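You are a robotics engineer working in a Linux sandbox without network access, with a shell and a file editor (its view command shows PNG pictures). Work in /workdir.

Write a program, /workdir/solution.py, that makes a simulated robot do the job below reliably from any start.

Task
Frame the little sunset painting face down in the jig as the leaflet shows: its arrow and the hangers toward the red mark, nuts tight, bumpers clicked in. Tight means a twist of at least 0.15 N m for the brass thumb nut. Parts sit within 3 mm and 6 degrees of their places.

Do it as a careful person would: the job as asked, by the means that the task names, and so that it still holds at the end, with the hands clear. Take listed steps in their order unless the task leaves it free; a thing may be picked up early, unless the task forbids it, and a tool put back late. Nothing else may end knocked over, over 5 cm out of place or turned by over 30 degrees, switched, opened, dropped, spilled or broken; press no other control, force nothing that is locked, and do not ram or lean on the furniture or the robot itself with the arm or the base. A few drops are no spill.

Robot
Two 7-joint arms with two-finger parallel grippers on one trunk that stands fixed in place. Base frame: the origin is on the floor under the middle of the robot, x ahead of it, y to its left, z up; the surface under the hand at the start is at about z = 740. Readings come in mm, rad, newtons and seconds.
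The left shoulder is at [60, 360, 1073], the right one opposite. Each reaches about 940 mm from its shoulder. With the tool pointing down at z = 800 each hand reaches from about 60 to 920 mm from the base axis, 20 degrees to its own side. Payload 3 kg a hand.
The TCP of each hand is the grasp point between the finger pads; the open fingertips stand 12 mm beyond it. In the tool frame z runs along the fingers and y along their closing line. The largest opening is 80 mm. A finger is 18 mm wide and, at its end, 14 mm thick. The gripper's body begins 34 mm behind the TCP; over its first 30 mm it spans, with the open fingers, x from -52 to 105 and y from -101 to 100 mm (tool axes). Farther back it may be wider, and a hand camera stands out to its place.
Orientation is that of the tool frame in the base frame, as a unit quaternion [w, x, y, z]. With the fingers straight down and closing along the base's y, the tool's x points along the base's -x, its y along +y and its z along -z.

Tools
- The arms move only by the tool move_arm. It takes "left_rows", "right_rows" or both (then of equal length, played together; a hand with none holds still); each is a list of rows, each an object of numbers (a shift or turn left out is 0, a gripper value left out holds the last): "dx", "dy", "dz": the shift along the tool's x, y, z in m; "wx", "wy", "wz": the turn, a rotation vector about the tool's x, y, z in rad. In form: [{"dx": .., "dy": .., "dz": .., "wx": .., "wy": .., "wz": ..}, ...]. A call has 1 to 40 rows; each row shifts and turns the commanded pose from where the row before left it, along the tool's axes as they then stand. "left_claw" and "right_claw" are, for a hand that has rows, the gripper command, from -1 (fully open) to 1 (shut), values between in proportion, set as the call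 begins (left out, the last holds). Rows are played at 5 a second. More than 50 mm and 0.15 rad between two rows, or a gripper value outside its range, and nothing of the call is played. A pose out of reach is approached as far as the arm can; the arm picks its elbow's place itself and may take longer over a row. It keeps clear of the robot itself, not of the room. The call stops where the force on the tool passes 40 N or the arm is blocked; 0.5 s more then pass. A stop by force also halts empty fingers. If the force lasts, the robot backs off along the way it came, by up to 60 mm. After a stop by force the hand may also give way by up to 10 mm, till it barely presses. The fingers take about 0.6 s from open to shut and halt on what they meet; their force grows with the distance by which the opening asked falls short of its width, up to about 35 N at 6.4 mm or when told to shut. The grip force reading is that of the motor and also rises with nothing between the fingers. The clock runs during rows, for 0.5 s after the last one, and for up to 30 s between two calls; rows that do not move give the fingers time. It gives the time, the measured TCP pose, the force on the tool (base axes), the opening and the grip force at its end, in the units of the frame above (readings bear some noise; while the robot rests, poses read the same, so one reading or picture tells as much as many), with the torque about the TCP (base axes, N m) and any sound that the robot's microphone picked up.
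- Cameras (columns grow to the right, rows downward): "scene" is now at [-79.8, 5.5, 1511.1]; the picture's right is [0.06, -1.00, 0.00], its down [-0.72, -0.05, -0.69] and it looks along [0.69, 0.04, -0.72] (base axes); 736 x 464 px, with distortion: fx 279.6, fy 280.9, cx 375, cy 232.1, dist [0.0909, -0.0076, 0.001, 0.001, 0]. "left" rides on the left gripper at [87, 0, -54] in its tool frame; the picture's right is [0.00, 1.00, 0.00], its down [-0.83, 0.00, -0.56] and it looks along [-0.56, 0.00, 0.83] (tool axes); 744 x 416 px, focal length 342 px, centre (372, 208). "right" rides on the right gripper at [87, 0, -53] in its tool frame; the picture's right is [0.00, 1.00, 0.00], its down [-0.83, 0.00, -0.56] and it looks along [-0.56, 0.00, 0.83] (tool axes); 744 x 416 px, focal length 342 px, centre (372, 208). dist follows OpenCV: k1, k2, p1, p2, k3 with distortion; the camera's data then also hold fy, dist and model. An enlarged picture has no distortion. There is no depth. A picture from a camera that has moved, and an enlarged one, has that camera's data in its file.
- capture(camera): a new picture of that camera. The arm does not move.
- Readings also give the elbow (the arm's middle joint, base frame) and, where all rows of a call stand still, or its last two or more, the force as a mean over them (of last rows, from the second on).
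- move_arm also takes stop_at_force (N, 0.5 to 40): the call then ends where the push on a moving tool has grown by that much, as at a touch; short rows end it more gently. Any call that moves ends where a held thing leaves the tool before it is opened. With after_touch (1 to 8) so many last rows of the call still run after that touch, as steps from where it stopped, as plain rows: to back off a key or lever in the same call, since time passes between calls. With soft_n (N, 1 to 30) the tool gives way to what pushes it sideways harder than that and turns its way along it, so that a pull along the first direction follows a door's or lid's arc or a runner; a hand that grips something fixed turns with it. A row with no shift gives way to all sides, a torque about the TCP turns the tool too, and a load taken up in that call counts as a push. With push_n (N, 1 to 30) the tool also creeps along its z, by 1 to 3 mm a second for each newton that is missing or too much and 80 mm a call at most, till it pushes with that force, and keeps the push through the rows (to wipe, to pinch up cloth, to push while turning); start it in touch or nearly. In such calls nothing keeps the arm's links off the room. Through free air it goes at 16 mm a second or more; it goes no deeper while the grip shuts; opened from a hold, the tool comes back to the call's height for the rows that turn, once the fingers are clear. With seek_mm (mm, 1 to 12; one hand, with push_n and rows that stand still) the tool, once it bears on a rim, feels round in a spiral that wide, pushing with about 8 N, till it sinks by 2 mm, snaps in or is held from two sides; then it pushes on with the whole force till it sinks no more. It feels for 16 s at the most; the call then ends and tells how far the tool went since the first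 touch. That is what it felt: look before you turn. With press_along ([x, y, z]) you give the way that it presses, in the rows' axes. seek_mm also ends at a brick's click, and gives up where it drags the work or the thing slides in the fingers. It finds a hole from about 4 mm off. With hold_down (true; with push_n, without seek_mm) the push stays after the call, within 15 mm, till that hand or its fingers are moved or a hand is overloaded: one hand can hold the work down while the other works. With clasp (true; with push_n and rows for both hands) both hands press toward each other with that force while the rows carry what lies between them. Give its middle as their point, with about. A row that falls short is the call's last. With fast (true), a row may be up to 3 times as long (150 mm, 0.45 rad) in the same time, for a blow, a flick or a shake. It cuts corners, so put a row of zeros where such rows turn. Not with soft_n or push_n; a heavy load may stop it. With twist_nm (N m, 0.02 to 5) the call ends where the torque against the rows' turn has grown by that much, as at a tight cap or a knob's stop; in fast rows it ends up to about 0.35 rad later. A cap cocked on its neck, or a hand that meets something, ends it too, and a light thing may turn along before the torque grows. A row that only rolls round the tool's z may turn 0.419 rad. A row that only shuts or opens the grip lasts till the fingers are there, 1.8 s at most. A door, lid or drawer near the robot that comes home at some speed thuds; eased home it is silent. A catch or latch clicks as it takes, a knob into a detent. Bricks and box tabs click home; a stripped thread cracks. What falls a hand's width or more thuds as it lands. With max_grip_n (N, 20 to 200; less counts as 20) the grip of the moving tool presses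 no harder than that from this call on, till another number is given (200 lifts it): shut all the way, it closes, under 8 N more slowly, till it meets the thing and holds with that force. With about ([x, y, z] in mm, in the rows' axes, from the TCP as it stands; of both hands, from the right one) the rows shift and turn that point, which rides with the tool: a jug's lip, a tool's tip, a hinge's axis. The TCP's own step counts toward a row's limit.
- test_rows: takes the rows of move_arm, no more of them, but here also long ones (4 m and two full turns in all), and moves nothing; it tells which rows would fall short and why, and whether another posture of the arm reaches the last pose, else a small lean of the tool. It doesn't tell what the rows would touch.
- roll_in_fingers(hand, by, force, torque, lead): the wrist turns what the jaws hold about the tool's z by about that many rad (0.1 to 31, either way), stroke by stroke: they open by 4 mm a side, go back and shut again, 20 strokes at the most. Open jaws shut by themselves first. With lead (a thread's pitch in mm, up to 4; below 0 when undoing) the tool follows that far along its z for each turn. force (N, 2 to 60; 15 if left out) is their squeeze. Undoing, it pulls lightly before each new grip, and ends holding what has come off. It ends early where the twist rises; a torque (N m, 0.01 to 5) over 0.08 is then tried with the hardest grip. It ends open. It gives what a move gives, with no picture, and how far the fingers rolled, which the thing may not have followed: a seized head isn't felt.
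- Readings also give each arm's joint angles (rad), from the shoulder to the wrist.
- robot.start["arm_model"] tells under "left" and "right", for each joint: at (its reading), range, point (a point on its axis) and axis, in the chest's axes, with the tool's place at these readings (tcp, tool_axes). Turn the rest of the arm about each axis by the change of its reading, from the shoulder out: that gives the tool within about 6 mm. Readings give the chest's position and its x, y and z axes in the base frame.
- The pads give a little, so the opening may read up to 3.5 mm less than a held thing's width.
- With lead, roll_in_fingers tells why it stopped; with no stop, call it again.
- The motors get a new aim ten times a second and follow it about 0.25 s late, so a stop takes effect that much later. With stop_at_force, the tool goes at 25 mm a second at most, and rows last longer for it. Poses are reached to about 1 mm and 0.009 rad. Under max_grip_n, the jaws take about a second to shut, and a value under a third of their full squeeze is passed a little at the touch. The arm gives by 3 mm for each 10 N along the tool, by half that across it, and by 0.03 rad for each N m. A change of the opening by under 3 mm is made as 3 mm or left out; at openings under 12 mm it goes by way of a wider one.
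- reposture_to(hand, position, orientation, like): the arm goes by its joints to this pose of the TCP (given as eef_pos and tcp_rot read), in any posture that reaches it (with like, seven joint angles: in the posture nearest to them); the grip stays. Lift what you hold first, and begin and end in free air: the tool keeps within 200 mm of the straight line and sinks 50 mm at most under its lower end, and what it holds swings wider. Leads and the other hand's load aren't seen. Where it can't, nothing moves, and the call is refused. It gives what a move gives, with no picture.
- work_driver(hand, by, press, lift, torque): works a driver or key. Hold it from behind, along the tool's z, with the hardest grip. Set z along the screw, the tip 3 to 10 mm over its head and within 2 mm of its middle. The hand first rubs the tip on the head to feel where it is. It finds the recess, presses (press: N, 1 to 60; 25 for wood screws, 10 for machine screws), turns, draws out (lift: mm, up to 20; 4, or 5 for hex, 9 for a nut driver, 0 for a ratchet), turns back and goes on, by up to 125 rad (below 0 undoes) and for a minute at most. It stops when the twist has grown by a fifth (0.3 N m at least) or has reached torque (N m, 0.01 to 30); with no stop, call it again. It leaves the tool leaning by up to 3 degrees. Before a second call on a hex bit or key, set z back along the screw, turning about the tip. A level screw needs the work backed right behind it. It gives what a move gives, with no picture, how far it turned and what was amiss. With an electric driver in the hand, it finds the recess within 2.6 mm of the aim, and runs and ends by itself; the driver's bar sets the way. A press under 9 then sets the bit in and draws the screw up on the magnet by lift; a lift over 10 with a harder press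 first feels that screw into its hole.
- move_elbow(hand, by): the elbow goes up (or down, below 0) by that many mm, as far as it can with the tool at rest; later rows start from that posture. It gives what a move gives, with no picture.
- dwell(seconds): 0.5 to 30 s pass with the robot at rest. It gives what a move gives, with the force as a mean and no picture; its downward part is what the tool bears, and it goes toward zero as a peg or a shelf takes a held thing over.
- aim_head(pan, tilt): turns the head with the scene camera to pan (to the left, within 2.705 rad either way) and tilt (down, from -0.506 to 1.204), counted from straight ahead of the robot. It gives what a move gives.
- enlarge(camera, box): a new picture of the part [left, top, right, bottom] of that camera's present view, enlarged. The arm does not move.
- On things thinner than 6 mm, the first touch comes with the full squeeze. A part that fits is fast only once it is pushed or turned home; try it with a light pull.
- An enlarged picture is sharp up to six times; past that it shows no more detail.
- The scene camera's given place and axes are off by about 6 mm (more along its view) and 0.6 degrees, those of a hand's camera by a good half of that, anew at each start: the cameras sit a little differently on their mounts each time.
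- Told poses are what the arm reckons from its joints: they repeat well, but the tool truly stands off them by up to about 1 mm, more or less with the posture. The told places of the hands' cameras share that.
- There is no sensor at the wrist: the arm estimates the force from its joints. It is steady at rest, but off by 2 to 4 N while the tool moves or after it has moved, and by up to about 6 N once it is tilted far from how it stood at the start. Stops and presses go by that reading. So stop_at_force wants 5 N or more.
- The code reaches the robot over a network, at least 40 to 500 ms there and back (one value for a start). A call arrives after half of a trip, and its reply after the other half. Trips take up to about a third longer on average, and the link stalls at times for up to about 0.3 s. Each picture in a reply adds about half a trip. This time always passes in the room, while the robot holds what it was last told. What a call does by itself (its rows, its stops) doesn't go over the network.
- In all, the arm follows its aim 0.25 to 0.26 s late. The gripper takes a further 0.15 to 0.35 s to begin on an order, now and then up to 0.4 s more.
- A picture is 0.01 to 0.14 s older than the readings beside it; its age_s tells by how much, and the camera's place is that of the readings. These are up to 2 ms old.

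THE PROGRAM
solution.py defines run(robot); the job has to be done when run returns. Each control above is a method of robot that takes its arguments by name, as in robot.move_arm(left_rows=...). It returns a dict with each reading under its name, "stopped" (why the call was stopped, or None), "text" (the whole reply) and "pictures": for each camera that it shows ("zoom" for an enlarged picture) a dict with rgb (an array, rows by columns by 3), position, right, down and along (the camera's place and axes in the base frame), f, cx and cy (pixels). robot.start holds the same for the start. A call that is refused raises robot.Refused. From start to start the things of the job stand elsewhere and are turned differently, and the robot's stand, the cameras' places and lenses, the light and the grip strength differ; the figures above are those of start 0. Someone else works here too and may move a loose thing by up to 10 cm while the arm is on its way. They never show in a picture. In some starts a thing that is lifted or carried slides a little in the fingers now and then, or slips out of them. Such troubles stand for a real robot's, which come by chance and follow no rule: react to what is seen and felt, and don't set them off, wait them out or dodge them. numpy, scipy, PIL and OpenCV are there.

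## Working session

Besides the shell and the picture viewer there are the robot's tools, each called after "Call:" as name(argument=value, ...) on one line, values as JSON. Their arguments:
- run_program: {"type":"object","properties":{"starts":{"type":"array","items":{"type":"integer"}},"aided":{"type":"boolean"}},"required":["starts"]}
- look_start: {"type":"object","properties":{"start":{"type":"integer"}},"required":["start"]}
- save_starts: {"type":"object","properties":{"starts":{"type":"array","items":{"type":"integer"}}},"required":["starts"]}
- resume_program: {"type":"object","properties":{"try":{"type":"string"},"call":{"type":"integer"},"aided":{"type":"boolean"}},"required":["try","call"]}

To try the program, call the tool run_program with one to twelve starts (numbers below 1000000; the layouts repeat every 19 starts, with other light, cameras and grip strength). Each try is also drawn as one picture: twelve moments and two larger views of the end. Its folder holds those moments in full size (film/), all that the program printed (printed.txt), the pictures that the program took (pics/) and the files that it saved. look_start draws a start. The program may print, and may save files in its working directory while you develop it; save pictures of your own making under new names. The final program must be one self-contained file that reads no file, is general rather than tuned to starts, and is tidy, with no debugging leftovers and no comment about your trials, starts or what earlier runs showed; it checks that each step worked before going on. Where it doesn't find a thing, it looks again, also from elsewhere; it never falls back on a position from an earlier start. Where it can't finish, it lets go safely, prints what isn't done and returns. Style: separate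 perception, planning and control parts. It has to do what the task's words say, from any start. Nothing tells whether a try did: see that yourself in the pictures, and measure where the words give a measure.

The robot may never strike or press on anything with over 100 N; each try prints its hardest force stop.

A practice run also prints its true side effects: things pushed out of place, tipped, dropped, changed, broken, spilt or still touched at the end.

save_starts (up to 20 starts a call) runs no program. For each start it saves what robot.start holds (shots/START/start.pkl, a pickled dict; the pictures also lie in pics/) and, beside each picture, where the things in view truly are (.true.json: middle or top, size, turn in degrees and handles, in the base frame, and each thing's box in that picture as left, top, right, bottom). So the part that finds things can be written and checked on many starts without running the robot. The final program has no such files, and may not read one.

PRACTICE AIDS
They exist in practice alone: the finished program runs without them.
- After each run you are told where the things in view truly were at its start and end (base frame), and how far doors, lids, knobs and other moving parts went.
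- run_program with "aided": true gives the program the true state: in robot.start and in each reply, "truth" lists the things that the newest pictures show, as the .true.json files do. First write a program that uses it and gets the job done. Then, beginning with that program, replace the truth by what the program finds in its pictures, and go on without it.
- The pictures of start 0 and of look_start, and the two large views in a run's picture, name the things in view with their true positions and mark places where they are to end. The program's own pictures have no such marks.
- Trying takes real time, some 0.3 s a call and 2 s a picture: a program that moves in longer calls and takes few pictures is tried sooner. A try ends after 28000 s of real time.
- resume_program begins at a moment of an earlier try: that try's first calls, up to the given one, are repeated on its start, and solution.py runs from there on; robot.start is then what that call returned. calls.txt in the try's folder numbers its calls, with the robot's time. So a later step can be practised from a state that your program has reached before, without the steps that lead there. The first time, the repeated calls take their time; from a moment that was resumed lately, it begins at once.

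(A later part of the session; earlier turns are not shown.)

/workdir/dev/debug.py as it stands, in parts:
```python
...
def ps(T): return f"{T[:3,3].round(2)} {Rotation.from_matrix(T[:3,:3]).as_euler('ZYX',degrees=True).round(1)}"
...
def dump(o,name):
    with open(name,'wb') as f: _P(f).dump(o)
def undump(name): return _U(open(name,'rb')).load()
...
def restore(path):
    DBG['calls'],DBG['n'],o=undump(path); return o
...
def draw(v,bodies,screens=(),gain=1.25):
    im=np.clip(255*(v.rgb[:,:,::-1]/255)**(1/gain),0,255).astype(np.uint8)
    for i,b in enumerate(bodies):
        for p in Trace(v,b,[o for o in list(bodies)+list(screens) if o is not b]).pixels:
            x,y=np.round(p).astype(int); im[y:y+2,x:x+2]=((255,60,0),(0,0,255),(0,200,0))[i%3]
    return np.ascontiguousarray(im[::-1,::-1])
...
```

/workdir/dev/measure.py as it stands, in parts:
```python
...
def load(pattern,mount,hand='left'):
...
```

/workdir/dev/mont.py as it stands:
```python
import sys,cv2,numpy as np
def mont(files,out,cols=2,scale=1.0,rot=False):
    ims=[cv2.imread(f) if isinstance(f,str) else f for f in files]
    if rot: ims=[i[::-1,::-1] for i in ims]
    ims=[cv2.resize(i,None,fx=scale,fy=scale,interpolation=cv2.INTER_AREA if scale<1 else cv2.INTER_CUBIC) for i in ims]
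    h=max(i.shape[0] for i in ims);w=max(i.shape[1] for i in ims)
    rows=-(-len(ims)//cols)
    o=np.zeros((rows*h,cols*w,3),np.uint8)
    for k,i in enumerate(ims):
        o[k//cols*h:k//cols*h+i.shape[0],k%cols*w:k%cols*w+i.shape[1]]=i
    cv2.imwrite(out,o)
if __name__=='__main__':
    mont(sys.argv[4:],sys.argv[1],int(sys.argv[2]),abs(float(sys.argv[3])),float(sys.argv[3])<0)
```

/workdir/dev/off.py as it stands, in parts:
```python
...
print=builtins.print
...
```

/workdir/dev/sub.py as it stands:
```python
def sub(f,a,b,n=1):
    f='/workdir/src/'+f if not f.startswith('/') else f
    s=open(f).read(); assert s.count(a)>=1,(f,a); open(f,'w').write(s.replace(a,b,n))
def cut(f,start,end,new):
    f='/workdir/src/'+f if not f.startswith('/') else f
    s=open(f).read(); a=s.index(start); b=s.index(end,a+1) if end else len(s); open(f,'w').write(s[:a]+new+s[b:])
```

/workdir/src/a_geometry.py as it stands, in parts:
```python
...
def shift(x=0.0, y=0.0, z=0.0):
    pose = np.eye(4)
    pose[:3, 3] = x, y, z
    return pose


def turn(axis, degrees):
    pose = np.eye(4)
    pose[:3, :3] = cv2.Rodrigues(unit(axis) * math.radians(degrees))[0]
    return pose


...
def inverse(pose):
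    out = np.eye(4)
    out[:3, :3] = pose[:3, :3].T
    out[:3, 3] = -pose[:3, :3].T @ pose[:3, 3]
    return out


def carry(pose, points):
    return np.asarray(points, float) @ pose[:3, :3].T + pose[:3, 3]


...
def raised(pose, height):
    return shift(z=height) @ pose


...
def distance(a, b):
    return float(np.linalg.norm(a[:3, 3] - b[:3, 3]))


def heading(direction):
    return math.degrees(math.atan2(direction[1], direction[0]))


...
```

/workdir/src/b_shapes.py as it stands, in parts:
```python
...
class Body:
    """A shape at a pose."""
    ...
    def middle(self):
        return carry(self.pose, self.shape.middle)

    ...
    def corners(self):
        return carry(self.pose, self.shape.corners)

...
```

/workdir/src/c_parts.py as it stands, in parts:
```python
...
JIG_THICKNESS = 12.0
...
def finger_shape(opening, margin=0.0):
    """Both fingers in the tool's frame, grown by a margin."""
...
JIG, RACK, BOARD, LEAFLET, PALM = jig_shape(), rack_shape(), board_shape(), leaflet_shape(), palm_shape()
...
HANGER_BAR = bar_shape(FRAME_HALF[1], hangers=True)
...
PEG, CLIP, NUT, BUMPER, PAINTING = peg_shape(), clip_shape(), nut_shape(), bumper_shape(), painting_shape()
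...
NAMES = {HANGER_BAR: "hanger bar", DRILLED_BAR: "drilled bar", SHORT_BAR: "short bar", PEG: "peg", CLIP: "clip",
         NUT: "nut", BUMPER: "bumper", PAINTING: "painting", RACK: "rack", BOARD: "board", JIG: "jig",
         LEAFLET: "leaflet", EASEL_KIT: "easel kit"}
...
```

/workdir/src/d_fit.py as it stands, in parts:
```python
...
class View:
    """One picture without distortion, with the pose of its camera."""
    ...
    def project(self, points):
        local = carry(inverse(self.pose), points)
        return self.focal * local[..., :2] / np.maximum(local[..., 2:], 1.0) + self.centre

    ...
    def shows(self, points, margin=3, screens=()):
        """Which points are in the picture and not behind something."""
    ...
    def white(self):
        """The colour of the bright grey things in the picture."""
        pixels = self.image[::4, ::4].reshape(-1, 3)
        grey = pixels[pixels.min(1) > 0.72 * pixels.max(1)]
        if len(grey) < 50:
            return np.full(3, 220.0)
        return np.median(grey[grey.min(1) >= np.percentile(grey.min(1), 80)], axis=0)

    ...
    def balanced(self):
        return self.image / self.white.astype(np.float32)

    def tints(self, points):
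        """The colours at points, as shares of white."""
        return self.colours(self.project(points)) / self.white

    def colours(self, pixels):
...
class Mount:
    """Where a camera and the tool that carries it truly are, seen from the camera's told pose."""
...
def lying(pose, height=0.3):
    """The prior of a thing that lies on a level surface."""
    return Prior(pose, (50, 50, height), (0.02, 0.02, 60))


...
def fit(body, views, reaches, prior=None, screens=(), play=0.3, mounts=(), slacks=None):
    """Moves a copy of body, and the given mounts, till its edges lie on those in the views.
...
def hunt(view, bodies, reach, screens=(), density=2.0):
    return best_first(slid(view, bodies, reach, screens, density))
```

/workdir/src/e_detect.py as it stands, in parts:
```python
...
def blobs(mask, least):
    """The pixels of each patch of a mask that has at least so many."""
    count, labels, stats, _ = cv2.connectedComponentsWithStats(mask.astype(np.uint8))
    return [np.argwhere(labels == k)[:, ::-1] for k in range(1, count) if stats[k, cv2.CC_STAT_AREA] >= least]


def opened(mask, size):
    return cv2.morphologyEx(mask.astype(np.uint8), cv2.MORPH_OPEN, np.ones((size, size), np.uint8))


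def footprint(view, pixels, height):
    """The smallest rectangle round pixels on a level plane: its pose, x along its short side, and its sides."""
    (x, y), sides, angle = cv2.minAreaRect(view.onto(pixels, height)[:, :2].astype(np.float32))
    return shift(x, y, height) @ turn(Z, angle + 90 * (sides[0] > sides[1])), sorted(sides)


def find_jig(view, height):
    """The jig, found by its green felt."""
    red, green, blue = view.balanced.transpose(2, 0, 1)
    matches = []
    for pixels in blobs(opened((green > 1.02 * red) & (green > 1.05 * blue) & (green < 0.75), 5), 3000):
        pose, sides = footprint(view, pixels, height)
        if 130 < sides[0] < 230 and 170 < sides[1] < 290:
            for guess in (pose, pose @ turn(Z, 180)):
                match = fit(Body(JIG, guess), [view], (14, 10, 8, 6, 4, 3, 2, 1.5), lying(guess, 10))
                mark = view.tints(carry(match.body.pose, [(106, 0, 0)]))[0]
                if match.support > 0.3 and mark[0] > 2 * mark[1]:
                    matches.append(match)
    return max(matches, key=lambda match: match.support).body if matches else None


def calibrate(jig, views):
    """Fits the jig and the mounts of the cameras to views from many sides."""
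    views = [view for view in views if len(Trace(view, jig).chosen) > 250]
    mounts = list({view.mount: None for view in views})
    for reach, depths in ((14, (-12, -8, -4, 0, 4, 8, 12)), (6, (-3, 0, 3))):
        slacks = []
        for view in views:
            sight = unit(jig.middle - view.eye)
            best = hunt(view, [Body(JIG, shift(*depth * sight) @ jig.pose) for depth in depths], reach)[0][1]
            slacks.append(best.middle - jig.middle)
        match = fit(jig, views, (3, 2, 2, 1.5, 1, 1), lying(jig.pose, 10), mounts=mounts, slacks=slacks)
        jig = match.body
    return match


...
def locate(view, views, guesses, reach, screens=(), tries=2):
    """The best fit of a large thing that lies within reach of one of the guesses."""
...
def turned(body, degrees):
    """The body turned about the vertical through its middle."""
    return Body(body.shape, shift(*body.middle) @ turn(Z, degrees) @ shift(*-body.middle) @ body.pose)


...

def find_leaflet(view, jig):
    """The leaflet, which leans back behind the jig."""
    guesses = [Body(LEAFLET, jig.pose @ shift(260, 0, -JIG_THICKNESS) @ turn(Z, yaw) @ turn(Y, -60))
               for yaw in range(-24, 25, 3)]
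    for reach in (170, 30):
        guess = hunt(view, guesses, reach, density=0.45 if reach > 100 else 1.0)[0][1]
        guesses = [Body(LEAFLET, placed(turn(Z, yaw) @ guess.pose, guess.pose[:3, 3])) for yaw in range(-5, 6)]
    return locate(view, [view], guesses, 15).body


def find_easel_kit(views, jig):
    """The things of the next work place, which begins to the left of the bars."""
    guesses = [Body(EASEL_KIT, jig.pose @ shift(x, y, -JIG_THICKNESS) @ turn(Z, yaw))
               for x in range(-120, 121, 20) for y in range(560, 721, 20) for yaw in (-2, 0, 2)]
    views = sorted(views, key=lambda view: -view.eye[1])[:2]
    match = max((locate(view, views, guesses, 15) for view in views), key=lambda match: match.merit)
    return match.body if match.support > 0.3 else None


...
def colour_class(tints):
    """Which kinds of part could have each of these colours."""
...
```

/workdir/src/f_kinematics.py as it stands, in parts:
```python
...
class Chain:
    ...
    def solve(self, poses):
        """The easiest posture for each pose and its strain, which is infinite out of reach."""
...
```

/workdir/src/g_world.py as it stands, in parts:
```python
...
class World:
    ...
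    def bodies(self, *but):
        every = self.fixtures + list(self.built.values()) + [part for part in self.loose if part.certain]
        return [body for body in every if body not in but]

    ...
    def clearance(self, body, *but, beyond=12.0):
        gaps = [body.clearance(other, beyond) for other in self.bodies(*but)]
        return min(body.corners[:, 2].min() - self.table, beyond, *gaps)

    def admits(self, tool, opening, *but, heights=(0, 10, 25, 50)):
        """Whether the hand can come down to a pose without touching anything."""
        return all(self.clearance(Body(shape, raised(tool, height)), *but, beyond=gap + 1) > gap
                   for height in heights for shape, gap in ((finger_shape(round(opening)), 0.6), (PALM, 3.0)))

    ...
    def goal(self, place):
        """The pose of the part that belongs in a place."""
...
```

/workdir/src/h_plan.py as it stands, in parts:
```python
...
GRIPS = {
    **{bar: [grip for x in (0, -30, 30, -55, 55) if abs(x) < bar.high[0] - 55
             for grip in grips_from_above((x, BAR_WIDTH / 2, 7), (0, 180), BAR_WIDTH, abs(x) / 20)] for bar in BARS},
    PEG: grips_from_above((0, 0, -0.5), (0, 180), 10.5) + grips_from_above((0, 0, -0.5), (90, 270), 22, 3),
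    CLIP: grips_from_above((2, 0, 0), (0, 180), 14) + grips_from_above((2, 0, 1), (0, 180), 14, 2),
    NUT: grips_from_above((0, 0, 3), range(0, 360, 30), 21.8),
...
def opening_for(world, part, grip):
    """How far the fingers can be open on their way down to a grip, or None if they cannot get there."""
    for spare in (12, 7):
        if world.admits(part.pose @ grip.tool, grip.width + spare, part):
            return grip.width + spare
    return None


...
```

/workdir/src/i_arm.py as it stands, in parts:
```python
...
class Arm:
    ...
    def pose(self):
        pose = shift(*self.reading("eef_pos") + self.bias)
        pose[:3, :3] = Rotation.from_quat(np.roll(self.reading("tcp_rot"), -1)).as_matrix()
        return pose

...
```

View /workdir/runs/039_start38/film.png

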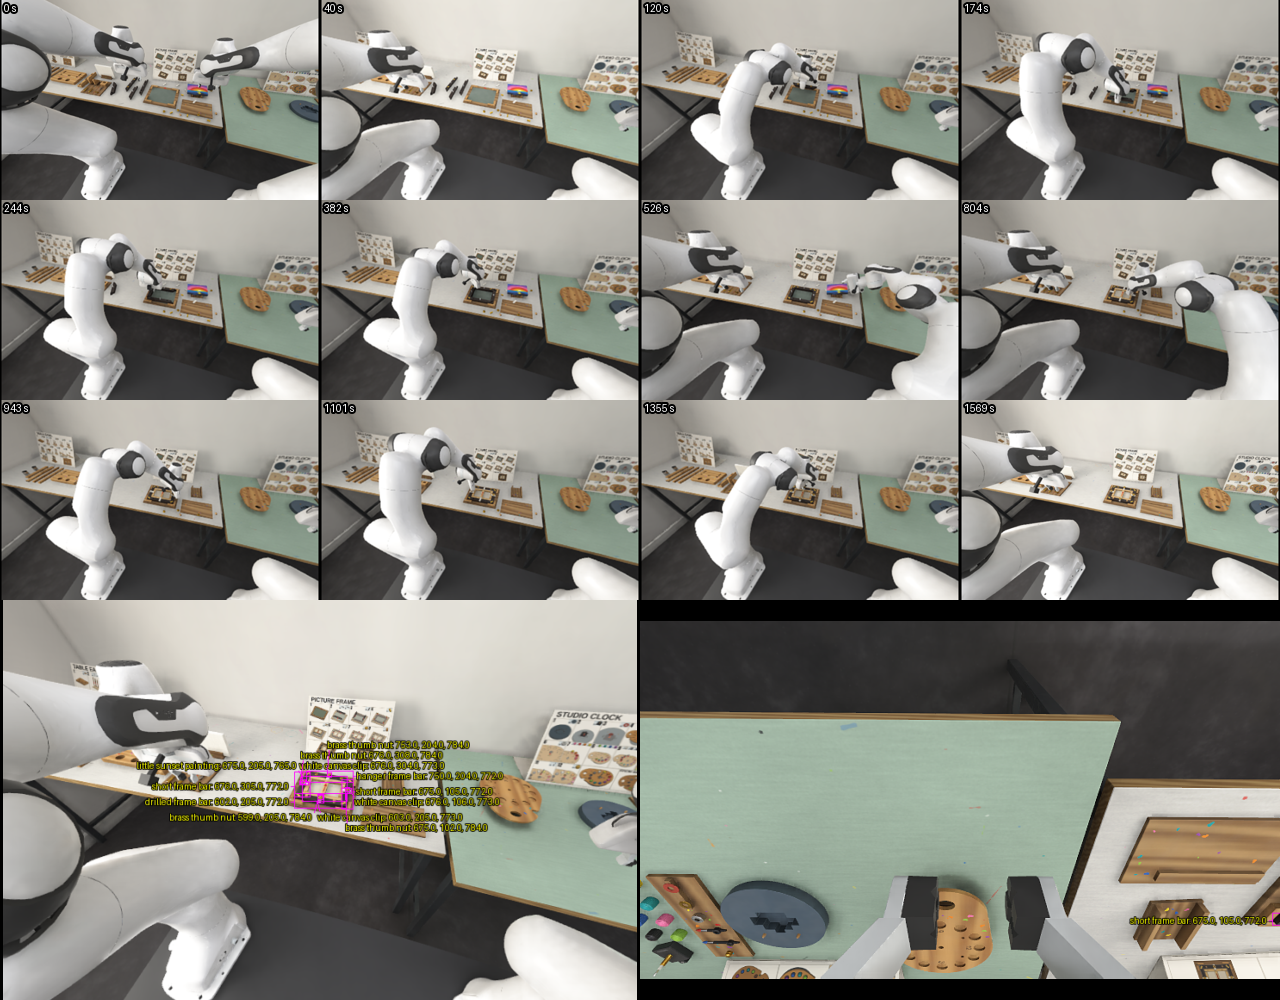

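```bash
cd /workdir; tail -62 runs/039_start38/log.txt | cut -c1-150; echo; head -30 runs/039_start42/log.txt | cut -c1-220; ls runs/039_start45/pics
```

```text
  d145_sighted_hanger_bar s=0.86 [-1.5 -0.2 -0.   0.   0.   0.1]
  enter True [-0.04  0.19  0.22] 7.48 1.1
  d146_sighted_hanger_bar s=0.86 [ 0.1  0.2 -0.   0.  -0.  -0. ]
  d147_seated_nut s=0.89 [ 0.1 -0.   4.9 -0.4 -0.1 -0. ]
  seated 4.88
  d148_sighted_hanger_bar s=0.93 [-0.   0.1 -0.   0.  -0.  -0. ]
  d149_seated_nut s=0.89 [ 0.2  0.   4.8 -0.4 -0.1 -0. ]
  nut 4.85 clip 0.84 0.04
STOP[792] roll_in_fingers the twist at the wrist rose to the torque asked for
  screw 0.3 True the twist at the wrist rose to the
  d150_sighted_hanger_bar s=0.91 [ 0. -0. -0.  0. -0.  0.]
  d151_seated_nut s=0.87 [ 0.1 -0.2  0.1 -0.2 -0.2 -0. ]
  nut 0.06 clip 0.83 0.65
CHECKPOINT nuts call 798 t=1390.0 real=2031
[798 d151] bumper [ 585. -258.  747.] right lean 0 w14 -> (array([ 582., -174.,  755.]), 0)
  d152_examine_bumper s=0.91 [-0.1 -0.2  0.   0.2 -0.   0. ]
  d153_examine_bumper s=0.89 [ 0.   0.2  0.1  0.4 -0.1  0. ]
  closed 12.8 14.08 [ 0.03 -0.    0.28]
  d154_load_bumper s=0.84 [ 0.   0.   0.5  0.1 -0.   0. ]
  d155_examine_bumper s=0.84 [-0.1 -0.3 -0.9 -0.4  0.1 -0. ]
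[816 d155] bumper [ 581. -176.  755.] right lean 46 w14 -> (array([ 582., -174.,  759.]), 12)
  d156_examine_bumper s=0.83 [ 0.   0.4 -0.2  0.8 -0.1  0. ]
  d157_examine_bumper s=0.78 [-0.  -0.1  0.3 -0.2  0.  -0. ]
  closed 12.8 14.08 [ 0.19 -0.    0.48]
  d158_load_bumper s=0.83 [-0.  -0.  -0.   0.1 -0.  -0. ]
  d159_examine_bumper s=0.81 [-2.6  0.1 -0.   0.   0.  -0. ]
[833 d159] bumper [ 585. -174.  757.] left lean 0 w14 -> ('bumper', 1)
  d160_examine_bumper s=0.79 [-0.3 -0.2 -0.  -0.  -0.  -0. ]
  d161_examine_bumper s=0.77 [-0.1 -0.   0.  -0.  -0.  -0. ]
  closed 12.5 14 [ 0.33  0.   -0.01]
  d162_load_bumper s=0.85 [ 0.2  0.  -0.   0.  -0.  -0. ]
  d163_load_bumper s=0.86 [-0.   0.1 -0.   0.  -0.   0. ]
  d164_sighted_drilled_bar s=0.86 [ 0.2 -0.4 -0.   0.   0.   0. ]
  enter True [ 0.09 -0.22 -0.15] 3.74 1.0
  press 14 14.8 788.88
HEARD[860] snap
  press 21 21.3 787.68 snap
  d165_sighted_drilled_bar s=0.89 [-0.2  0.6 -0.   0.  -0.  -0.3]
  d166_seated_bumper s=0.86 [-0.4 -0.   0.9  0.1 -1.   0. ]
  seated 0.87
[864 d166] bumper [501.  14. 747.] left lean 46 w14 -> (array([578., -34., 759.]), 12)
  d167_examine_bumper s=0.90 [ 0.   0.1 -0.2  0.2 -0.   0. ]
  d168_examine_bumper s=0.91 [ 0.   0.1 -0.3 -0.   0.   0. ]
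  closed 12.8 14.08 [-1.27 -0.    1.31]
  d169_load_bumper s=0.88 [-0.5  0.1  0.4  0.1  0.  -0. ]
  d170_examine_bumper s=0.77 [-1.2 -0.1  0.   0.  -0.  -0. ]
[881 d170] bumper [578. -34. 757.] left lean 0 w14 -> ('bumper', 0)
  d171_examine_bumper s=0.77 [-0.3  0.   0.   0.  -0.  -0. ]
  d172_examine_bumper s=0.82 [ 0.5  0.  -0.   0.   0.  -0. ]
  closed 12.8 14 [-0.41  0.    0.49]
  d173_load_bumper s=0.88 [ 1.1 -0.1  0.  -0.   0.  -0. ]
  d174_load_bumper s=0.87 [ 0. -0.  0. -0.  0.  0.]
  d175_sighted_drilled_bar s=0.79 [-0.   0.3  0.   0.  -0.  -0.1]
  enter True [ 0.06 -0.06 -0.13] 2.69 1.6
  press 14 13.8 787.61
HEARD[906] snap
  press 21 19.8 786.31 snap
  d176_sighted_drilled_bar s=0.85 [-1.1 -0.1 -0.   0.   0.   0.1]
  d177_seated_bumper s=0.84 [ 0.3  0.   0.9 -0.2  0.9 -0. ]
  seated 0.93
The painting is framed.
END calls=912 t=1569.2 real=2198 setbacks=0

pa100/2.0 sh79 sh78 ha73 dr73 pe88 cl73 cl73 cl75/0.17 cl80 pe74/1.0 nu72 bu79 cl50/1.10 nu65/0.42 cl50/1.9 nu66 cl49/1.14 bu61/1.0 | missing {'peg': 2, 'nut': 1} ['ji', 'le', 'ea', 'ra', 'bo']
CHECKPOINT survey call 46 t=74.4 real=570
[46 d0] ! [509. 302. 759.]
Setback: neither hand gets at the hanger bar.
[55 d2] ! [509. 302. 759.]
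Setback: neither hand gets at the hanger bar.
[63 d4] ! [509. 302. 759.]
Setback: neither hand gets at the hanger bar.
[71 d6] ! [509. 302. 759.]
Setback: neither hand gets at the hanger bar.
[79 d8] ! [509. 302. 759.]
Setback: neither hand gets at the hanger bar.
[87 d10] ! [509. 302. 759.]
Setback: neither hand gets at the hanger bar.
[95 d12] nut [452. 291. 769.] left lean 0 w22 -> (array([542., 383., 743.]), 0)
  d013_examine_nut s=0.32 [  2.8  -0.6   3.1 -10.8  -1.4   0. ]
[98 d13] ! [452. 291. 769.]
Setback: the nut is not where it was.
[106 d15] ! [509. 302. 759.]
Setback: neither hand gets at the hanger bar.
[114 d17] nut [452. 291. 769.] left lean 7 w22 -> (array([542., 383., 742.]), 0)
  d018_examine_nut s=0.49 [ 1.3 -0.3 -2.3 -3.8 -0.2 -0. ]
[117 d18] ! [452. 291. 769.]
Setback: the nut is not where it was.
[125 d20] ! [509. 302. 759.]
Setback: neither hand gets at the hanger bar.
[133 d22] ! [509. 302. 759.]
Setback: neither hand gets at the hanger bar.
[141 d24] ! [509. 302. 759.]
Setback: neither hand gets at the hanger bar.
000_left.json
000_left.png
000_right.json
000_right.png
000_scene.json
000_scene.png
005_left.json
005_left.png
010_right.json
010_right.png
015_left.json
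015_left.png
021_right.json
021_right.png
026_left.json
026_left.png
031_right.json
031_right.png
```

```bash
cd /workdir; python3 - <<'EOF'
import cv2,numpy as np,glob
fs=['runs/039_start45/pics/005_left.png','runs/039_start45/pics/010_right.png']
ims=[cv2.imread(f)[::-1,::-1] for f in fs]+[cv2.imread(glob.glob(f'runs/039_start42/{f}*.jpg')[0]) for f in ('d001','d013')]
ims=[cv2.resize(i,(744,416)) for i in ims]
cv2.imwrite('/tmp/o.png',np.vstack([np.hstack(ims[k:k+2]) for k in (0,2)]))
EOF
cat > /tmp/t8.py <<'EOF'
exec(open('/workdir/dev/off.py').read())
for f in sorted(glob.glob('/workdir/runs/039_start45/pics/0[0-3]*.json'))[3:]:
    p=json.load(open(f)); p['rgb']=cv2.imread(f[:-5]+'.png')[:,:,::-1]; v=View(p,Mount(),80)
    print(f[-14:],v.white,v.tints(np.array([[525,105,752.],[560,60,752],[490,140,752]])).ravel())
crew=restore('/workdir/runs/039_start42/ck_survey.pkl'); w=crew.world
for p in w.loose: print(NAMES[p.shape],p.middle.round(),round(p.support,2))
for b in w.fixtures: print(NAMES[b.shape],ps(b.pose))
EOF
python3 /tmp/t8.py
```

```text
/005_left.json [219.19 223.09 219.15] [0.43 0.49 0.46 0.42 0.47 0.44 0.46 0.51 0.49]
010_right.json [226.27 222.24 216.17] [0.5  0.56 0.52 0.51 0.57 0.54 0.52 0.59 0.55]
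/015_left.json [231.8  233.85 227.83] [0.46 0.52 0.49 0.47 0.53 0.51 0.48 0.54 0.52]
021_right.json [211.84 207.31 201.04] [0.59 0.65 0.63 0.57 0.63 0.6  0.63 0.69 0.67]
/026_left.json [219.13 222.79 216.68] [0.51 0.57 0.55 0.52 0.58 0.56 0.51 0.57 0.55]
031_right.json [198.8  196.43 192.68] [0.64 0.7  0.67 0.64 0.7  0.67 0.65 0.71 0.68]
painting [ 578. -342.  779.] 1.0
short bar [396. 405. 759.] 0.79
short bar [534. 216. 759.] 0.78
hanger bar [509. 302. 759.] 0.73
drilled bar [556. 151. 759.] 0.73
peg [ 498. -520.  745.] 0.88
clip [ 408. -325.  750.] 0.73
clip [ 426. -524.  742.] 0.73
clip [341.   2. 748.] 0.75
clip [ 611. -497.  742.] 0.8
peg [ 487. -294.  745.] 0.74
nut [ 351. -313.  753.] 0.72
bumper [ 299. -301.  747.] 0.79
clip [672.  62. 746.] 0.5
nut [ 346. -176.  747.] 0.65
clip [ 680. -146.  746.] 0.5
nut [ 289. -259.  744.] 0.66
clip [ 686. -317.  749.] 0.49
bumper [ 337. -352.  754.] 0.61
jig [474.34 -45.32 750.96] [-0.  0. -0.]
leaflet [597.48 -54.51 739.35] [  0.4 -60.   -0. ]
easel kit [434.63 594.94 740.26] [ 0.1  0.  -0. ]
rack [ 578.48 -342.36  738.96] [0.6 0.  0. ]
board [ 396.56 -353.09  739.19] [ 1.6 -0.  -0. ]
```

View /tmp/o.png

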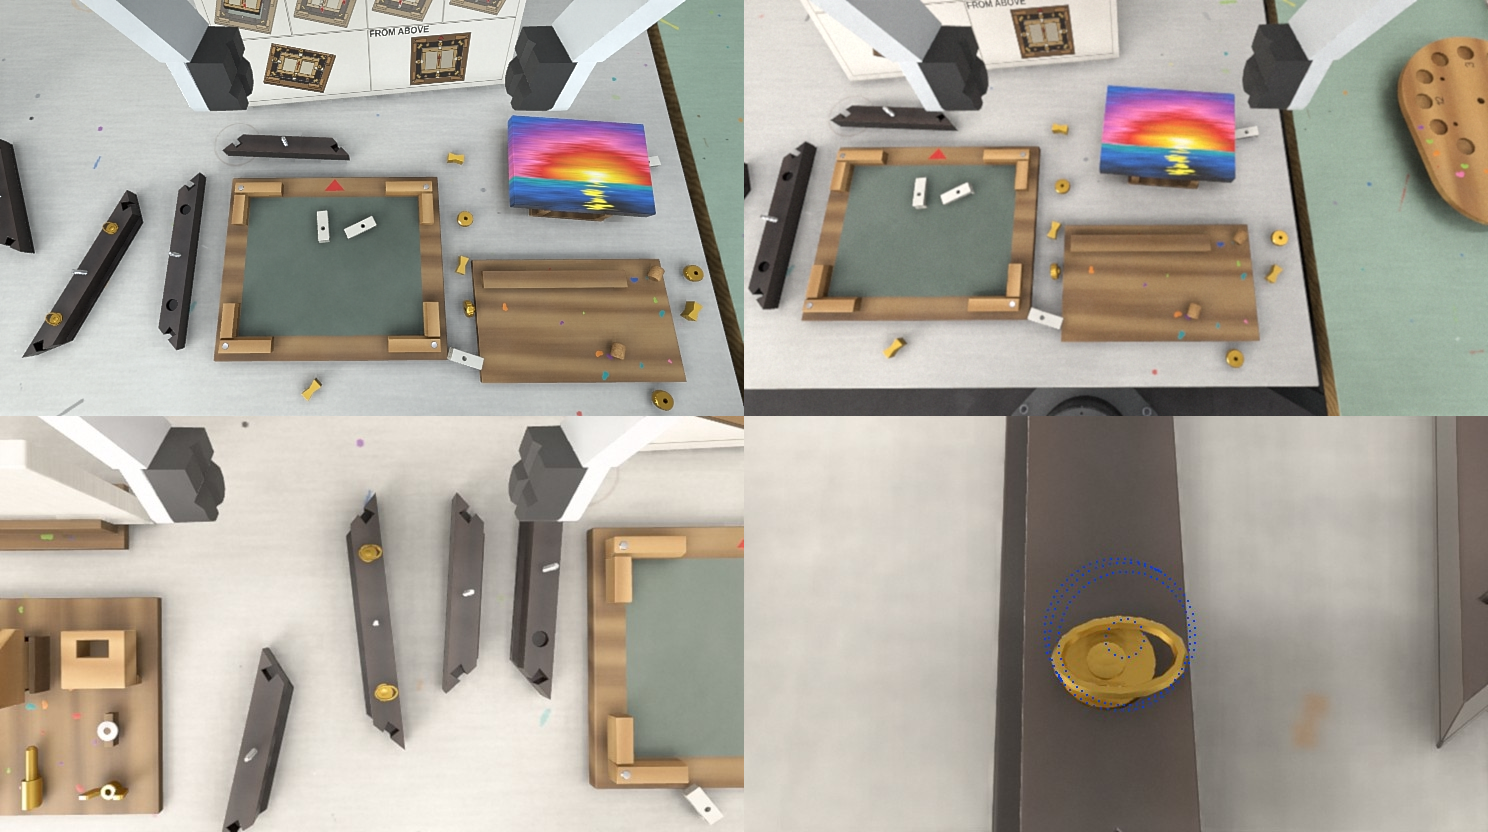

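```bash
cd /workdir; cat > /tmp/t9.py <<'EOF'
exec(open('/workdir/dev/off.py').read())
crew=restore('/workdir/runs/039_start42/ck_survey.pkl'); w=crew.world
p=next(p for p in w.loose if p.shape is HANGER_BAR); print(ps(p.pose))
for g in GRIPS[HANGER_BAR][:10]:
    t=p.pose@g.tool; e=w.goal(('bar',0))@g.tool
    print(round(g.cost,1),[ (a.chain.solve([t])[1][0].round(1),a.chain.solve([e])[1][0].round(1)) for a in crew.arms],opening_for(w,p,g),w.admits(raised(e,8),34,p), [(NAMES[b.shape],round(b.clearance(Body(sh,T)),1)) for b in w.bodies(p) for sh in (PALM,finger_shape(34)) for T in (t,raised(e,8)) if b.clearance(Body(sh,T))<4])
print(w.top.corners.min(0),w.top.corners.max(0))
EOF
python3 /tmp/t9.py; python3 - <<'EOF'
import cv2,numpy as np
cv2.imwrite('/tmp/o.png',cv2.imread('/workdir/runs/039_start42/pics/'+sorted(__import__('os').listdir('/workdir/runs/039_start42/pics'))[9])[::-1,::-1]); print(sorted(__import__('os').listdir('/workdir/runs/039_start42/pics'))[6:12])
EOF
```

```text
[510.46 286.35 738.5 ] [ 5.9  0.  -0. ]
0.0 [(np.float64(0.2), np.float64(inf)), (np.float64(inf), np.float64(0.2))] 38.0 False [('leaflet', np.float64(-7.1))]
0.8 [(np.float64(0.7), np.float64(inf)), (np.float64(inf), np.float64(0.2))] 38.0 False [('leaflet', np.float64(-7.1))]
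0.8 [(np.float64(0.1), np.float64(3.0)), (np.float64(inf), np.float64(0.3))] 38.0 False [('leaflet', np.float64(-7.4))]
1.6 [(np.float64(3.4), np.float64(inf)), (np.float64(inf), np.float64(0.5))] 38.0 False [('leaflet', np.float64(-7.1))]
1.6 [(np.float64(0.1), np.float64(0.9)), (np.float64(inf), np.float64(0.4))] 38.0 False [('leaflet', np.float64(-7.5))]
0.0 [(np.float64(0.2), np.float64(0.3)), (np.float64(inf), np.float64(inf))] 38.0 False [('leaflet', np.float64(-7.1))]
0.8 [(np.float64(0.2), np.float64(0.3)), (np.float64(inf), np.float64(inf))] 38.0 False [('leaflet', np.float64(-7.4))]
0.8 [(np.float64(0.7), np.float64(0.4)), (np.float64(inf), np.float64(1.3))] 38.0 False [('leaflet', np.float64(-7.1))]
1.6 [(np.float64(0.1), np.float64(0.5)), (np.float64(inf), np.float64(inf))] 38.0 False [('leaflet', np.float64(-7.5))]
1.6 [(np.float64(3.5), np.float64(0.5)), (np.float64(inf), np.float64(0.7))] 38.0 False [('leaflet', np.float64(-7.1))]
[ 278.1  -545.25  650.92] [669.79 690.22 850.99]
['004_left.json', '004_left.png', '008_left.json', '008_left.png', '012_left.json', '012_left.png']
```

Call:
save_starts(starts=[100,101,102,103,104,105,106,107,108,109,110,111,112,113,114,115,116,117,118,119])

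```text
shots/100: start.pkl, pics/000_scene.true.json, pics/000_right.true.json, pics/000_left.true.json
shots/101: start.pkl, pics/000_scene.true.json, pics/000_right.true.json, pics/000_left.true.json
shots/102: start.pkl, pics/000_scene.true.json, pics/000_right.true.json, pics/000_left.true.json
shots/103: start.pkl, pics/000_scene.true.json, pics/000_right.true.json, pics/000_left.true.json
shots/104: start.pkl, pics/000_scene.true.json, pics/000_right.true.json, pics/000_left.true.json
shots/105: start.pkl, pics/000_scene.true.json, pics/000_right.true.json, pics/000_left.true.json
shots/106: start.pkl, pics/000_scene.true.json, pics/000_right.true.json, pics/000_left.true.json
shots/107: start.pkl, pics/000_scene.true.json, pics/000_right.true.json, pics/000_left.true.json
shots/108: start.pkl, pics/000_scene.true.json, pics/000_right.true.json, pics/000_left.true.json
shots/109: start.pkl, pics/000_scene.true.json, pics/000_right.true.json, pics/000_left.true.json
shots/110: start.pkl, pics/000_scene.true.json, pics/000_right.true.json, pics/000_left.true.json
shots/111: start.pkl, pics/000_scene.true.json, pics/000_right.true.json, pics/000_left.true.json
shots/112: start.pkl, pics/000_scene.true.json, pics/000_right.true.json, pics/000_left.true.json
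shots/113: start.pkl, pics/000_scene.true.json, pics/000_right.true.json, pics/000_left.true.json
shots/114: start.pkl, pics/000_scene.true.json, pics/000_right.true.json, pics/000_left.true.json
shots/115: start.pkl, pics/000_scene.true.json, pics/000_right.true.json, pics/000_left.true.json
shots/116: start.pkl, pics/000_scene.true.json, pics/000_right.true.json, pics/000_left.true.json
shots/117: start.pkl, pics/000_scene.true.json, pics/000_right.true.json, pics/000_left.true.json
shots/118: start.pkl, pics/000_scene.true.json, pics/000_right.true.json, pics/000_left.true.json
shots/119: start.pkl, pics/000_scene.true.json, pics/000_right.true.json, pics/000_left.true.json
```

```bash
cd /workdir; cat > /tmp/t10.py <<'EOF'
exec(open('/workdir/dev/off.py').read())
ims=[]
for d in sorted(glob.glob('/workdir/runs/03[2-69]_start*')):
    if not os.path.exists(d+'/ck_survey.pkl'): continue
    crew=restore(d+'/ck_survey.pkl'); w=crew.world
    fs=[f for f in sorted(glob.glob(d+'/pics/*left.json')) if not os.path.basename(f).startswith('000')][:4]
    V=[]
    for f in fs:
        p=json.load(open(f)); p['rgb']=cv2.imread(f[:-5]+'.png')[:,:,::-1]; V.append(View(p,crew.left.mount,80))
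    v=max(V,key=lambda v:v.pose[0,2]); L=next(b for b in w.fixtures if b.shape is LEAFLET)
    m=fit(L,[v],(2,1.5,1),lying(L.pose,1)); T=inverse(w.jig.pose)@L.pose
    dump((v,w.jig,L),'/workdir/dev/stock/leaf_'+os.path.basename(d)+'.pkl')
    print(os.path.basename(d)[4:],T[:2,3].round(),round(heading(T[:3,0])),round(m.support,2),[NAMES[b.shape][:2] for b in w.fixtures][2:],end=' | ')
    if d.endswith(('39_start42','39_start38')): ims.append(draw(v,[L]))
cv2.imwrite('/tmp/o.png',np.hstack(ims))
EOF
python3 /tmp/t10.py
```

```text
start0 [250. -44.] 5 0.52 ['ra', 'bo'] | start1 [263. -75.] -6 0.55 ['ra', 'bo'] | start3 [262. -43.] 9 0.6 ['ra', 'bo'] | start4 [202. -84.] 3 0.59 ['ra', 'bo'] | start5 [236.  97.] -1 0.61 ['ra', 'bo'] | start7 [258. -51.] 5 0.58 ['ra', 'bo'] | start10 [241.  33.] -12 0.59 ['ra', 'bo'] | start11 [265.  20.] -4 0.56 ['ra', 'bo'] | start12 [264.  69.] -4 0.58 ['ra', 'bo'] | start13 [216. -43.] 1 0.64 ['ra', 'bo'] | start14 [257.  87.] -1 0.61 ['ra', 'bo'] | start8 [175. 139.] -6 0.59 ['ra', 'bo'] | start9 [265.  12.] 4 0.58 ['ra', 'bo'] | start15 [245.  84.] -3 0.61 ['ra', 'bo'] | start16 [220.  84.] 14 0.56 ['ra', 'bo'] | start17 [222.  18.] 11 0.57 ['ra', 'bo'] | start18 [229. 108.] -8 0.62 ['ra', 'bo'] | start2 [228.  93.] 3 0.64 ['ra', 'bo'] | start6 [262.  25.] -7 0.62 ['ra', 'bo'] | start15 [245.  84.] -3 0.62 ['ea', 'ra', 'bo'] | start16 [220.  85.] 14 0.58 ['ea', 'ra', 'bo'] | start2 [228.  92.] 2 0.55 ['ea', 'ra', 'bo'] | start6 [262.  25.] -7 0.63 ['ea', 'ra', 'bo'] | start21 [228.  93.] 3 0.63 ['ea', 'ra', 'bo'] | start24 [236.  98.] -1 0.57 ['ea', 'ra', 'bo'] | start25 [263.  25.] -7 0.62 ['ea', 'ra', 'bo'] | start27 [175. 139.] -6 0.62 ['ea', 'ra', 'bo'] | start29 [241.  33.] -11 0.63 ['ea', 'ra', 'bo'] | start32 [215. -43.] 1 0.62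 ['ea', 'ra', 'bo'] | start38 [251. -47.] 5 0.59 ['ea', 'ra', 'bo'] | start39 [263. -75.] -7 0.55 ['ea', 'ra', 'bo'] | start41 [261. -41.] 9 0.62 ['ea', 'ra', 'bo'] | start42 [123.  -9.] 0 0.25 ['ea', 'ra', 'bo'] | start47 [265.  11.] 4 0.55 ['ea', 'ra', 'bo'] | start49 [264.  20.] -4 0.6 ['ea', 'ra', 'bo'] | 
```

View /tmp/o.png

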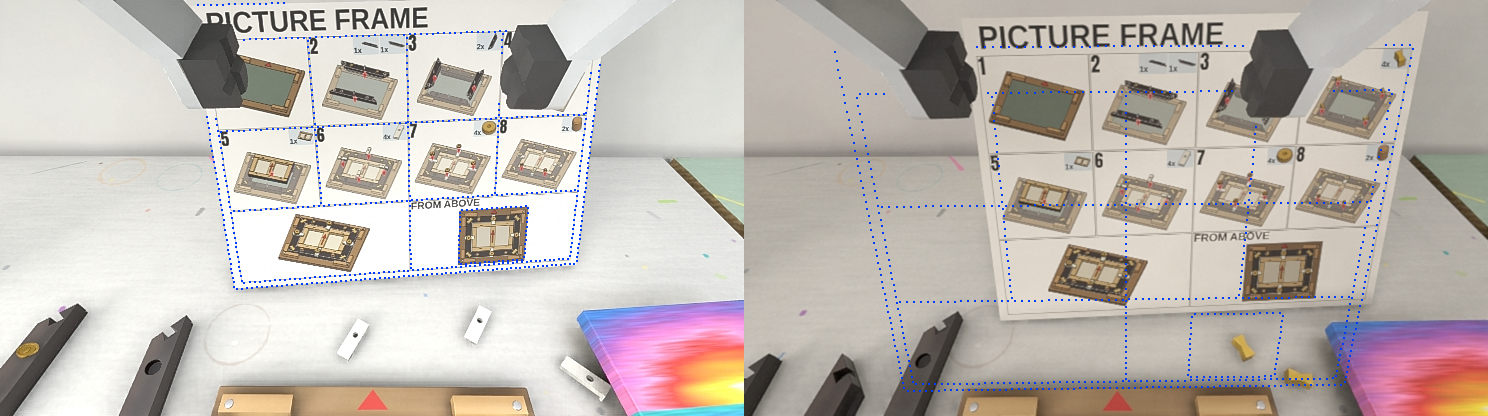

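```bash
cd /workdir; cat > /tmp/p8.py <<'EOF'
import sys; sys.path.insert(0,'/workdir/dev')
from sub import sub,cut
cut('e_detect.py','def find_leaflet(','def find_easel_kit(','''def find_leaflet(view, jig):
    """The leaflet, which leans back somewhere behind the jig."""
    guesses = [Body(LEAFLET, jig.pose @ shift(x, y, -JIG_THICKNESS) @ turn(Z, yaw) @ turn(Y, -60))
               for x in range(160, 341, 30) for y in range(-200, 201, 50) for yaw in range(-20, 21, 4)]
    matches = [locate(view, [view], [turned(guess, yaw) for yaw in range(-4, 5)], 15)
               for _, guess in hunt(view, guesses, 32, density=0.45)[:6]]
    match = max(matches, key=lambda match: match.support)
    return match.body if match.support > 0.38 else None


''')
cut('e_detect.py','def find_jig(','def calibrate(','''def find_jig(view, height):
    """The jig, found by its green felt, which is paler in some lights than in others."""
    red, green, blue = view.balanced.transpose(2, 0, 1)
    matches = []
    for over_red, over_blue in ((1.02, 1.05), (1.06, 1.01), (1.1, 0.95), (0.97, 1.1)):
        felt = (green > over_red * red) & (green > over_blue * blue) & (green < 0.8)
        for pixels in blobs(opened(felt, 5), 3000):
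            pose, sides = footprint(view, pixels, height)
            for guess in (pose, pose @ turn(Z, 180)) if 130 < sides[0] < 230 and 170 < sides[1] < 290 else ():
                match = fit(Body(JIG, guess), [view], (14, 10, 8, 6, 4, 3, 2, 1.5), lying(guess, 10))
                mark = view.tints(carry(match.body.pose, [(106, 0, 0)]))[0]
                if match.support > 0.3 and mark[0] > 1.6 * mark[1] and mark[2] > 0.75 * mark[1]:
                    matches.append(match)
    return max(matches, key=lambda match: match.support).body if matches else None


''')
EOF
python3 /tmp/p8.py; cat > /tmp/t11.py <<'EOF'
exec(open('/workdir/dev/off.py').read())
for f in sorted(glob.glob('/workdir/dev/stock/leaf_*.pkl')):
    v,jig,L=undump(f); t=time.time(); M=find_leaflet(v,jig)
    print(f[-6:-4],M and round(distance(M.pose,L.pose)),f"{time.time()-t:.0f}s",end=' | ')
print()
for f in sorted(glob.glob('/workdir/runs/03[2-69]_start*/pics/00[3-6]_left.json')):
    p=json.load(open(f)); p['rgb']=cv2.imread(f[:-5]+'.png')[:,:,::-1]; v=View(p,Mount(),80); J=find_jig(v,750.)
    print(f.split('/')[3][9:],J and (J.pose[:3,3].round().astype(int).tolist(),round(heading(J.pose[:3,0]))),end=' | ')
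ims=[cv2.resize(cv2.imread(f'/workdir/shots/{s}/pics/000_left.png')[::-1,::-1],(372,208)) for s in range(100,120)]
cv2.imwrite('/tmp/o.png',np.vstack([np.hstack(ims[k:k+4]) for k in range(0,20,4)]))
EOF
python3 /tmp/t11.py
```

```text
t0 4 2s | t1 3 2s | t3 1 2s | t4 0 2s | t5 0 2s | t7 4 2s | 10 1 2s | 11 0 2s | 12 1 2s | 13 2 2s | 14 0 2s | t8 2 2s | t9 1 2s | 15 3 2s | 16 2 2s | 17 2 2s | 18 0 2s | t2 0 2s | t6 0 1s | 15 0 2s | 16 1 2s | t2 1 2s | t6 0 2s | 21 0 2s | 24 0 2s | 25 2 2s | 27 2 2s | 29 0 2s | 32 2 2s | 38 2 2s | 39 1 2s | 41 0 2s | 42 110 2s | 47 2 2s | 49 0 2s | 
0 ([674, 201, 760], 0) | 1 ([577, 105, 754], 0) | 3 ([528, 110, 754], 0) | 4 ([477, -41, 756], 0) | 5 ([573, 54, 754], 0) | 7 ([532, 152, 749], 0) | 10 ([678, 101, 749], 0) | 11 ([578, 2, 751], 0) | 12 ([627, 105, 754], 0) | 13 ([627, 154, 753], 0) | 14 ([674, 59, 748], 0) | 8 ([527, 159, 748], 0) | 9 ([675, 157, 748], 0) | 15 ([527, 60, 756], 0) | 16 ([527, 208, 754], 0) | 17 ([579, 207, 748], 0) | 18 ([632, 101, 747], 0) | 2 ([674, 108, 752], 0) | 6 ([623, 9, 750], 0) | 15 ([527, 60, 756], 0) | 16 ([527, 208, 754], 0) | 2 ([674, 108, 752], 0) | 6 ([623, 9, 751], 0) | 21 ([676, 99, 746], 0) | 24 ([575, 57, 750], 0) | 25 ([628, 8, 757], 0) | 27 ([523, 156, 747], 0) | 29 ([672, 100, 755], 0) | 32 ([623, 162, 752], 0) | 38 ([672, 205, 749], 0) | 39 ([577, 106, 755], 0) | 41 ([523, 101, 751], 0) | 42 ([470, -43, 752], 0) | 45 ([525, 153, 750], 0) | 47 ([673, 156, 755], 0) | 49 ([575, 6, 753], 0) | 
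```

View /tmp/o.png

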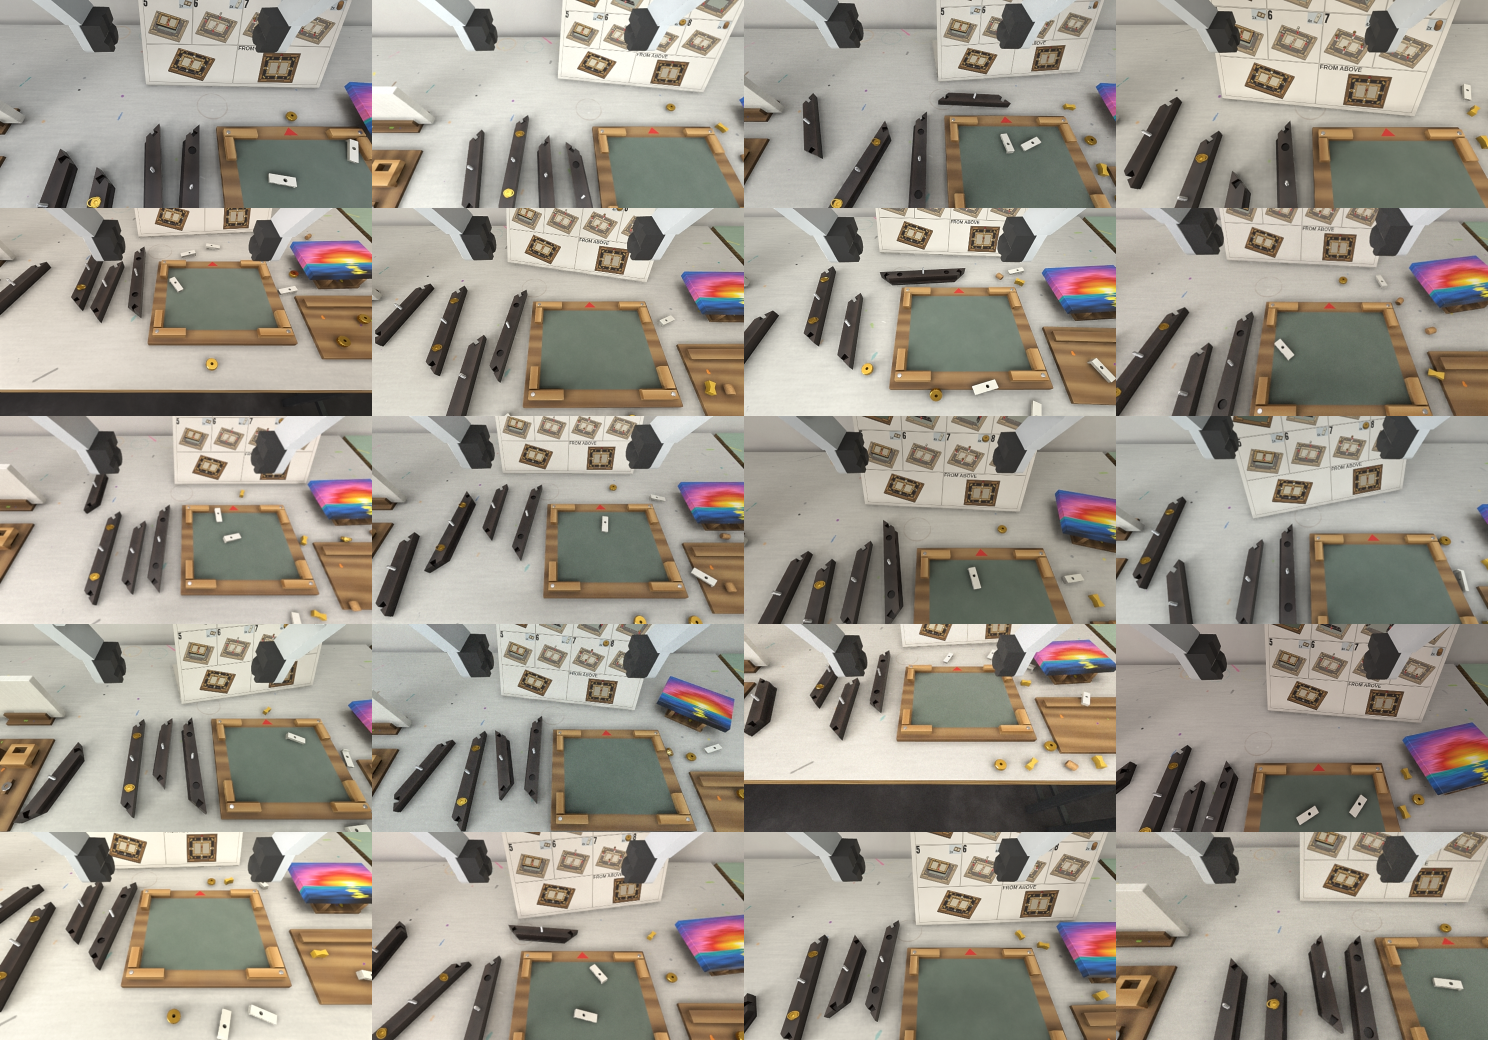

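```bash
cd /workdir; cat > /tmp/t12.py <<'EOF'
exec(open('/workdir/dev/off.py').read())
for s in range(100,120):
    row=[]
    for side in ('left','right'):
        f=f'/workdir/shots/{s}/pics/000_{side}'; p=json.load(open(f+'.json')); p['rgb']=cv2.imread(f+'.png')[:,:,::-1]; v=View(p,Mount(),80)
        T=json.load(open(f+'.true.json'))['things']; bar=[];tab=[];cls=collections.defaultdict(list)
        for t in T:
            c=np.array(t['centre'])
            if not v.shows(c[None],15)[0]: continue
            if 'bar' in t['name']:
                P=shift(*c[:2],761)@turn(Z,t['yaw']); q=carry(P,[(x,-3,0) for x in (-40,-30,30,40)]); bar+=list(v.tints(q[v.shows(q)]).sum(1))
                q=carry(P,[(x,y,-21) for x in (-40,0,40) for y in (-45,45)]); tab+=list(v.tints(q[v.shows(q)]).sum(1))
            for n,sh in (('peg',PEG),('nut',NUT),('clip',CLIP),('bumper',BUMPER)):
                if n in t['name']:
                    px=v.project(c)+np.argwhere(np.ones((5,5)))-2
                    cls[n].append(colour_class(v.colours(px)/v.white)[sh].mean())
        row.append(f"{side[0]} w{v.white.mean():.0f} "+(f"bar {np.percentile(bar,75):.2f} tab {np.median(tab):.2f} " if bar else '')+' '.join(n[0]+''.join(str(min(9,int(x*10))) for x in xs) for n,xs in cls.items()))
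    print(s,' || '.join(row))
EOF
python3 /tmp/t12.py
```

```text
100 l w196 bar 0.99 tab 1.86 c99 n9 || r w175 p97 c899 n99
101 l w238 bar 1.02 tab 1.97 p6 || r w201 p97 c99 n99
102 l w193 bar 0.88 tab 2.54 p99 c99 n9 || r w202 bar 0.80 tab 2.72 p96 c999 n9
103 l w211 bar 0.79 tab 2.51 p9 c9 || r w196 p99 c89 n9
104 l w217 bar 0.85 tab 1.96 c9999 n992 || r w193 p99 c999 n30
105 l w215 bar 0.89 tab 2.56 p9 c9 || r w208 p998 c698 n999
106 l w226 bar 0.88 tab 2.45 p9 c999 n99 || r w199 bar 0.95 tab 2.63 p999 c99 n9
107 l w194 bar 1.10 tab 2.15 p9 c99 n9 || r w174 p9 c96 n99
108 l w226 bar 0.94 tab 2.17 p998 c99 n9 || r w171 c99 p999 n96
109 l w207 bar 0.81 tab 2.39 c999 n9 || r w201 p999 c9999 n999
110 l w179 bar 0.95 tab 1.97 c89 p9 n9 || r w202 c99 p8 n89
111 l w196 bar 1.00 tab 2.55 c0 || r w244 p920 c79 n6
112 l w211 bar 0.96 tab 2.14 p6 c99 || r w242 p99 c989 n9
113 l w204 bar 0.90 tab 2.28 c9 n4 || r w188 p9699 c99 n999
114 l w231 bar 0.84 tab 2.45 p999 c999 n96 || r w235 bar 2.04 tab 2.20 p4959 c889 n867
115 l w167 bar 0.96 tab 2.02 c77 p99 n9 || r w201 p689 c98 n87
116 l w240 bar 0.91 tab 2.36 p99 c98 n99 || r w194 p8999 c99 n99
117 l w214 bar 0.99 tab 2.36 c98 p9 n9 || r w200 p9999 c99 n999
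118 l w207 bar 0.91 tab 2.09 p999 || r w194 p9884 c979
119 l w199 bar 1.00 tab 2.15 c9 n7 || r w209 p56 c899 n99
```

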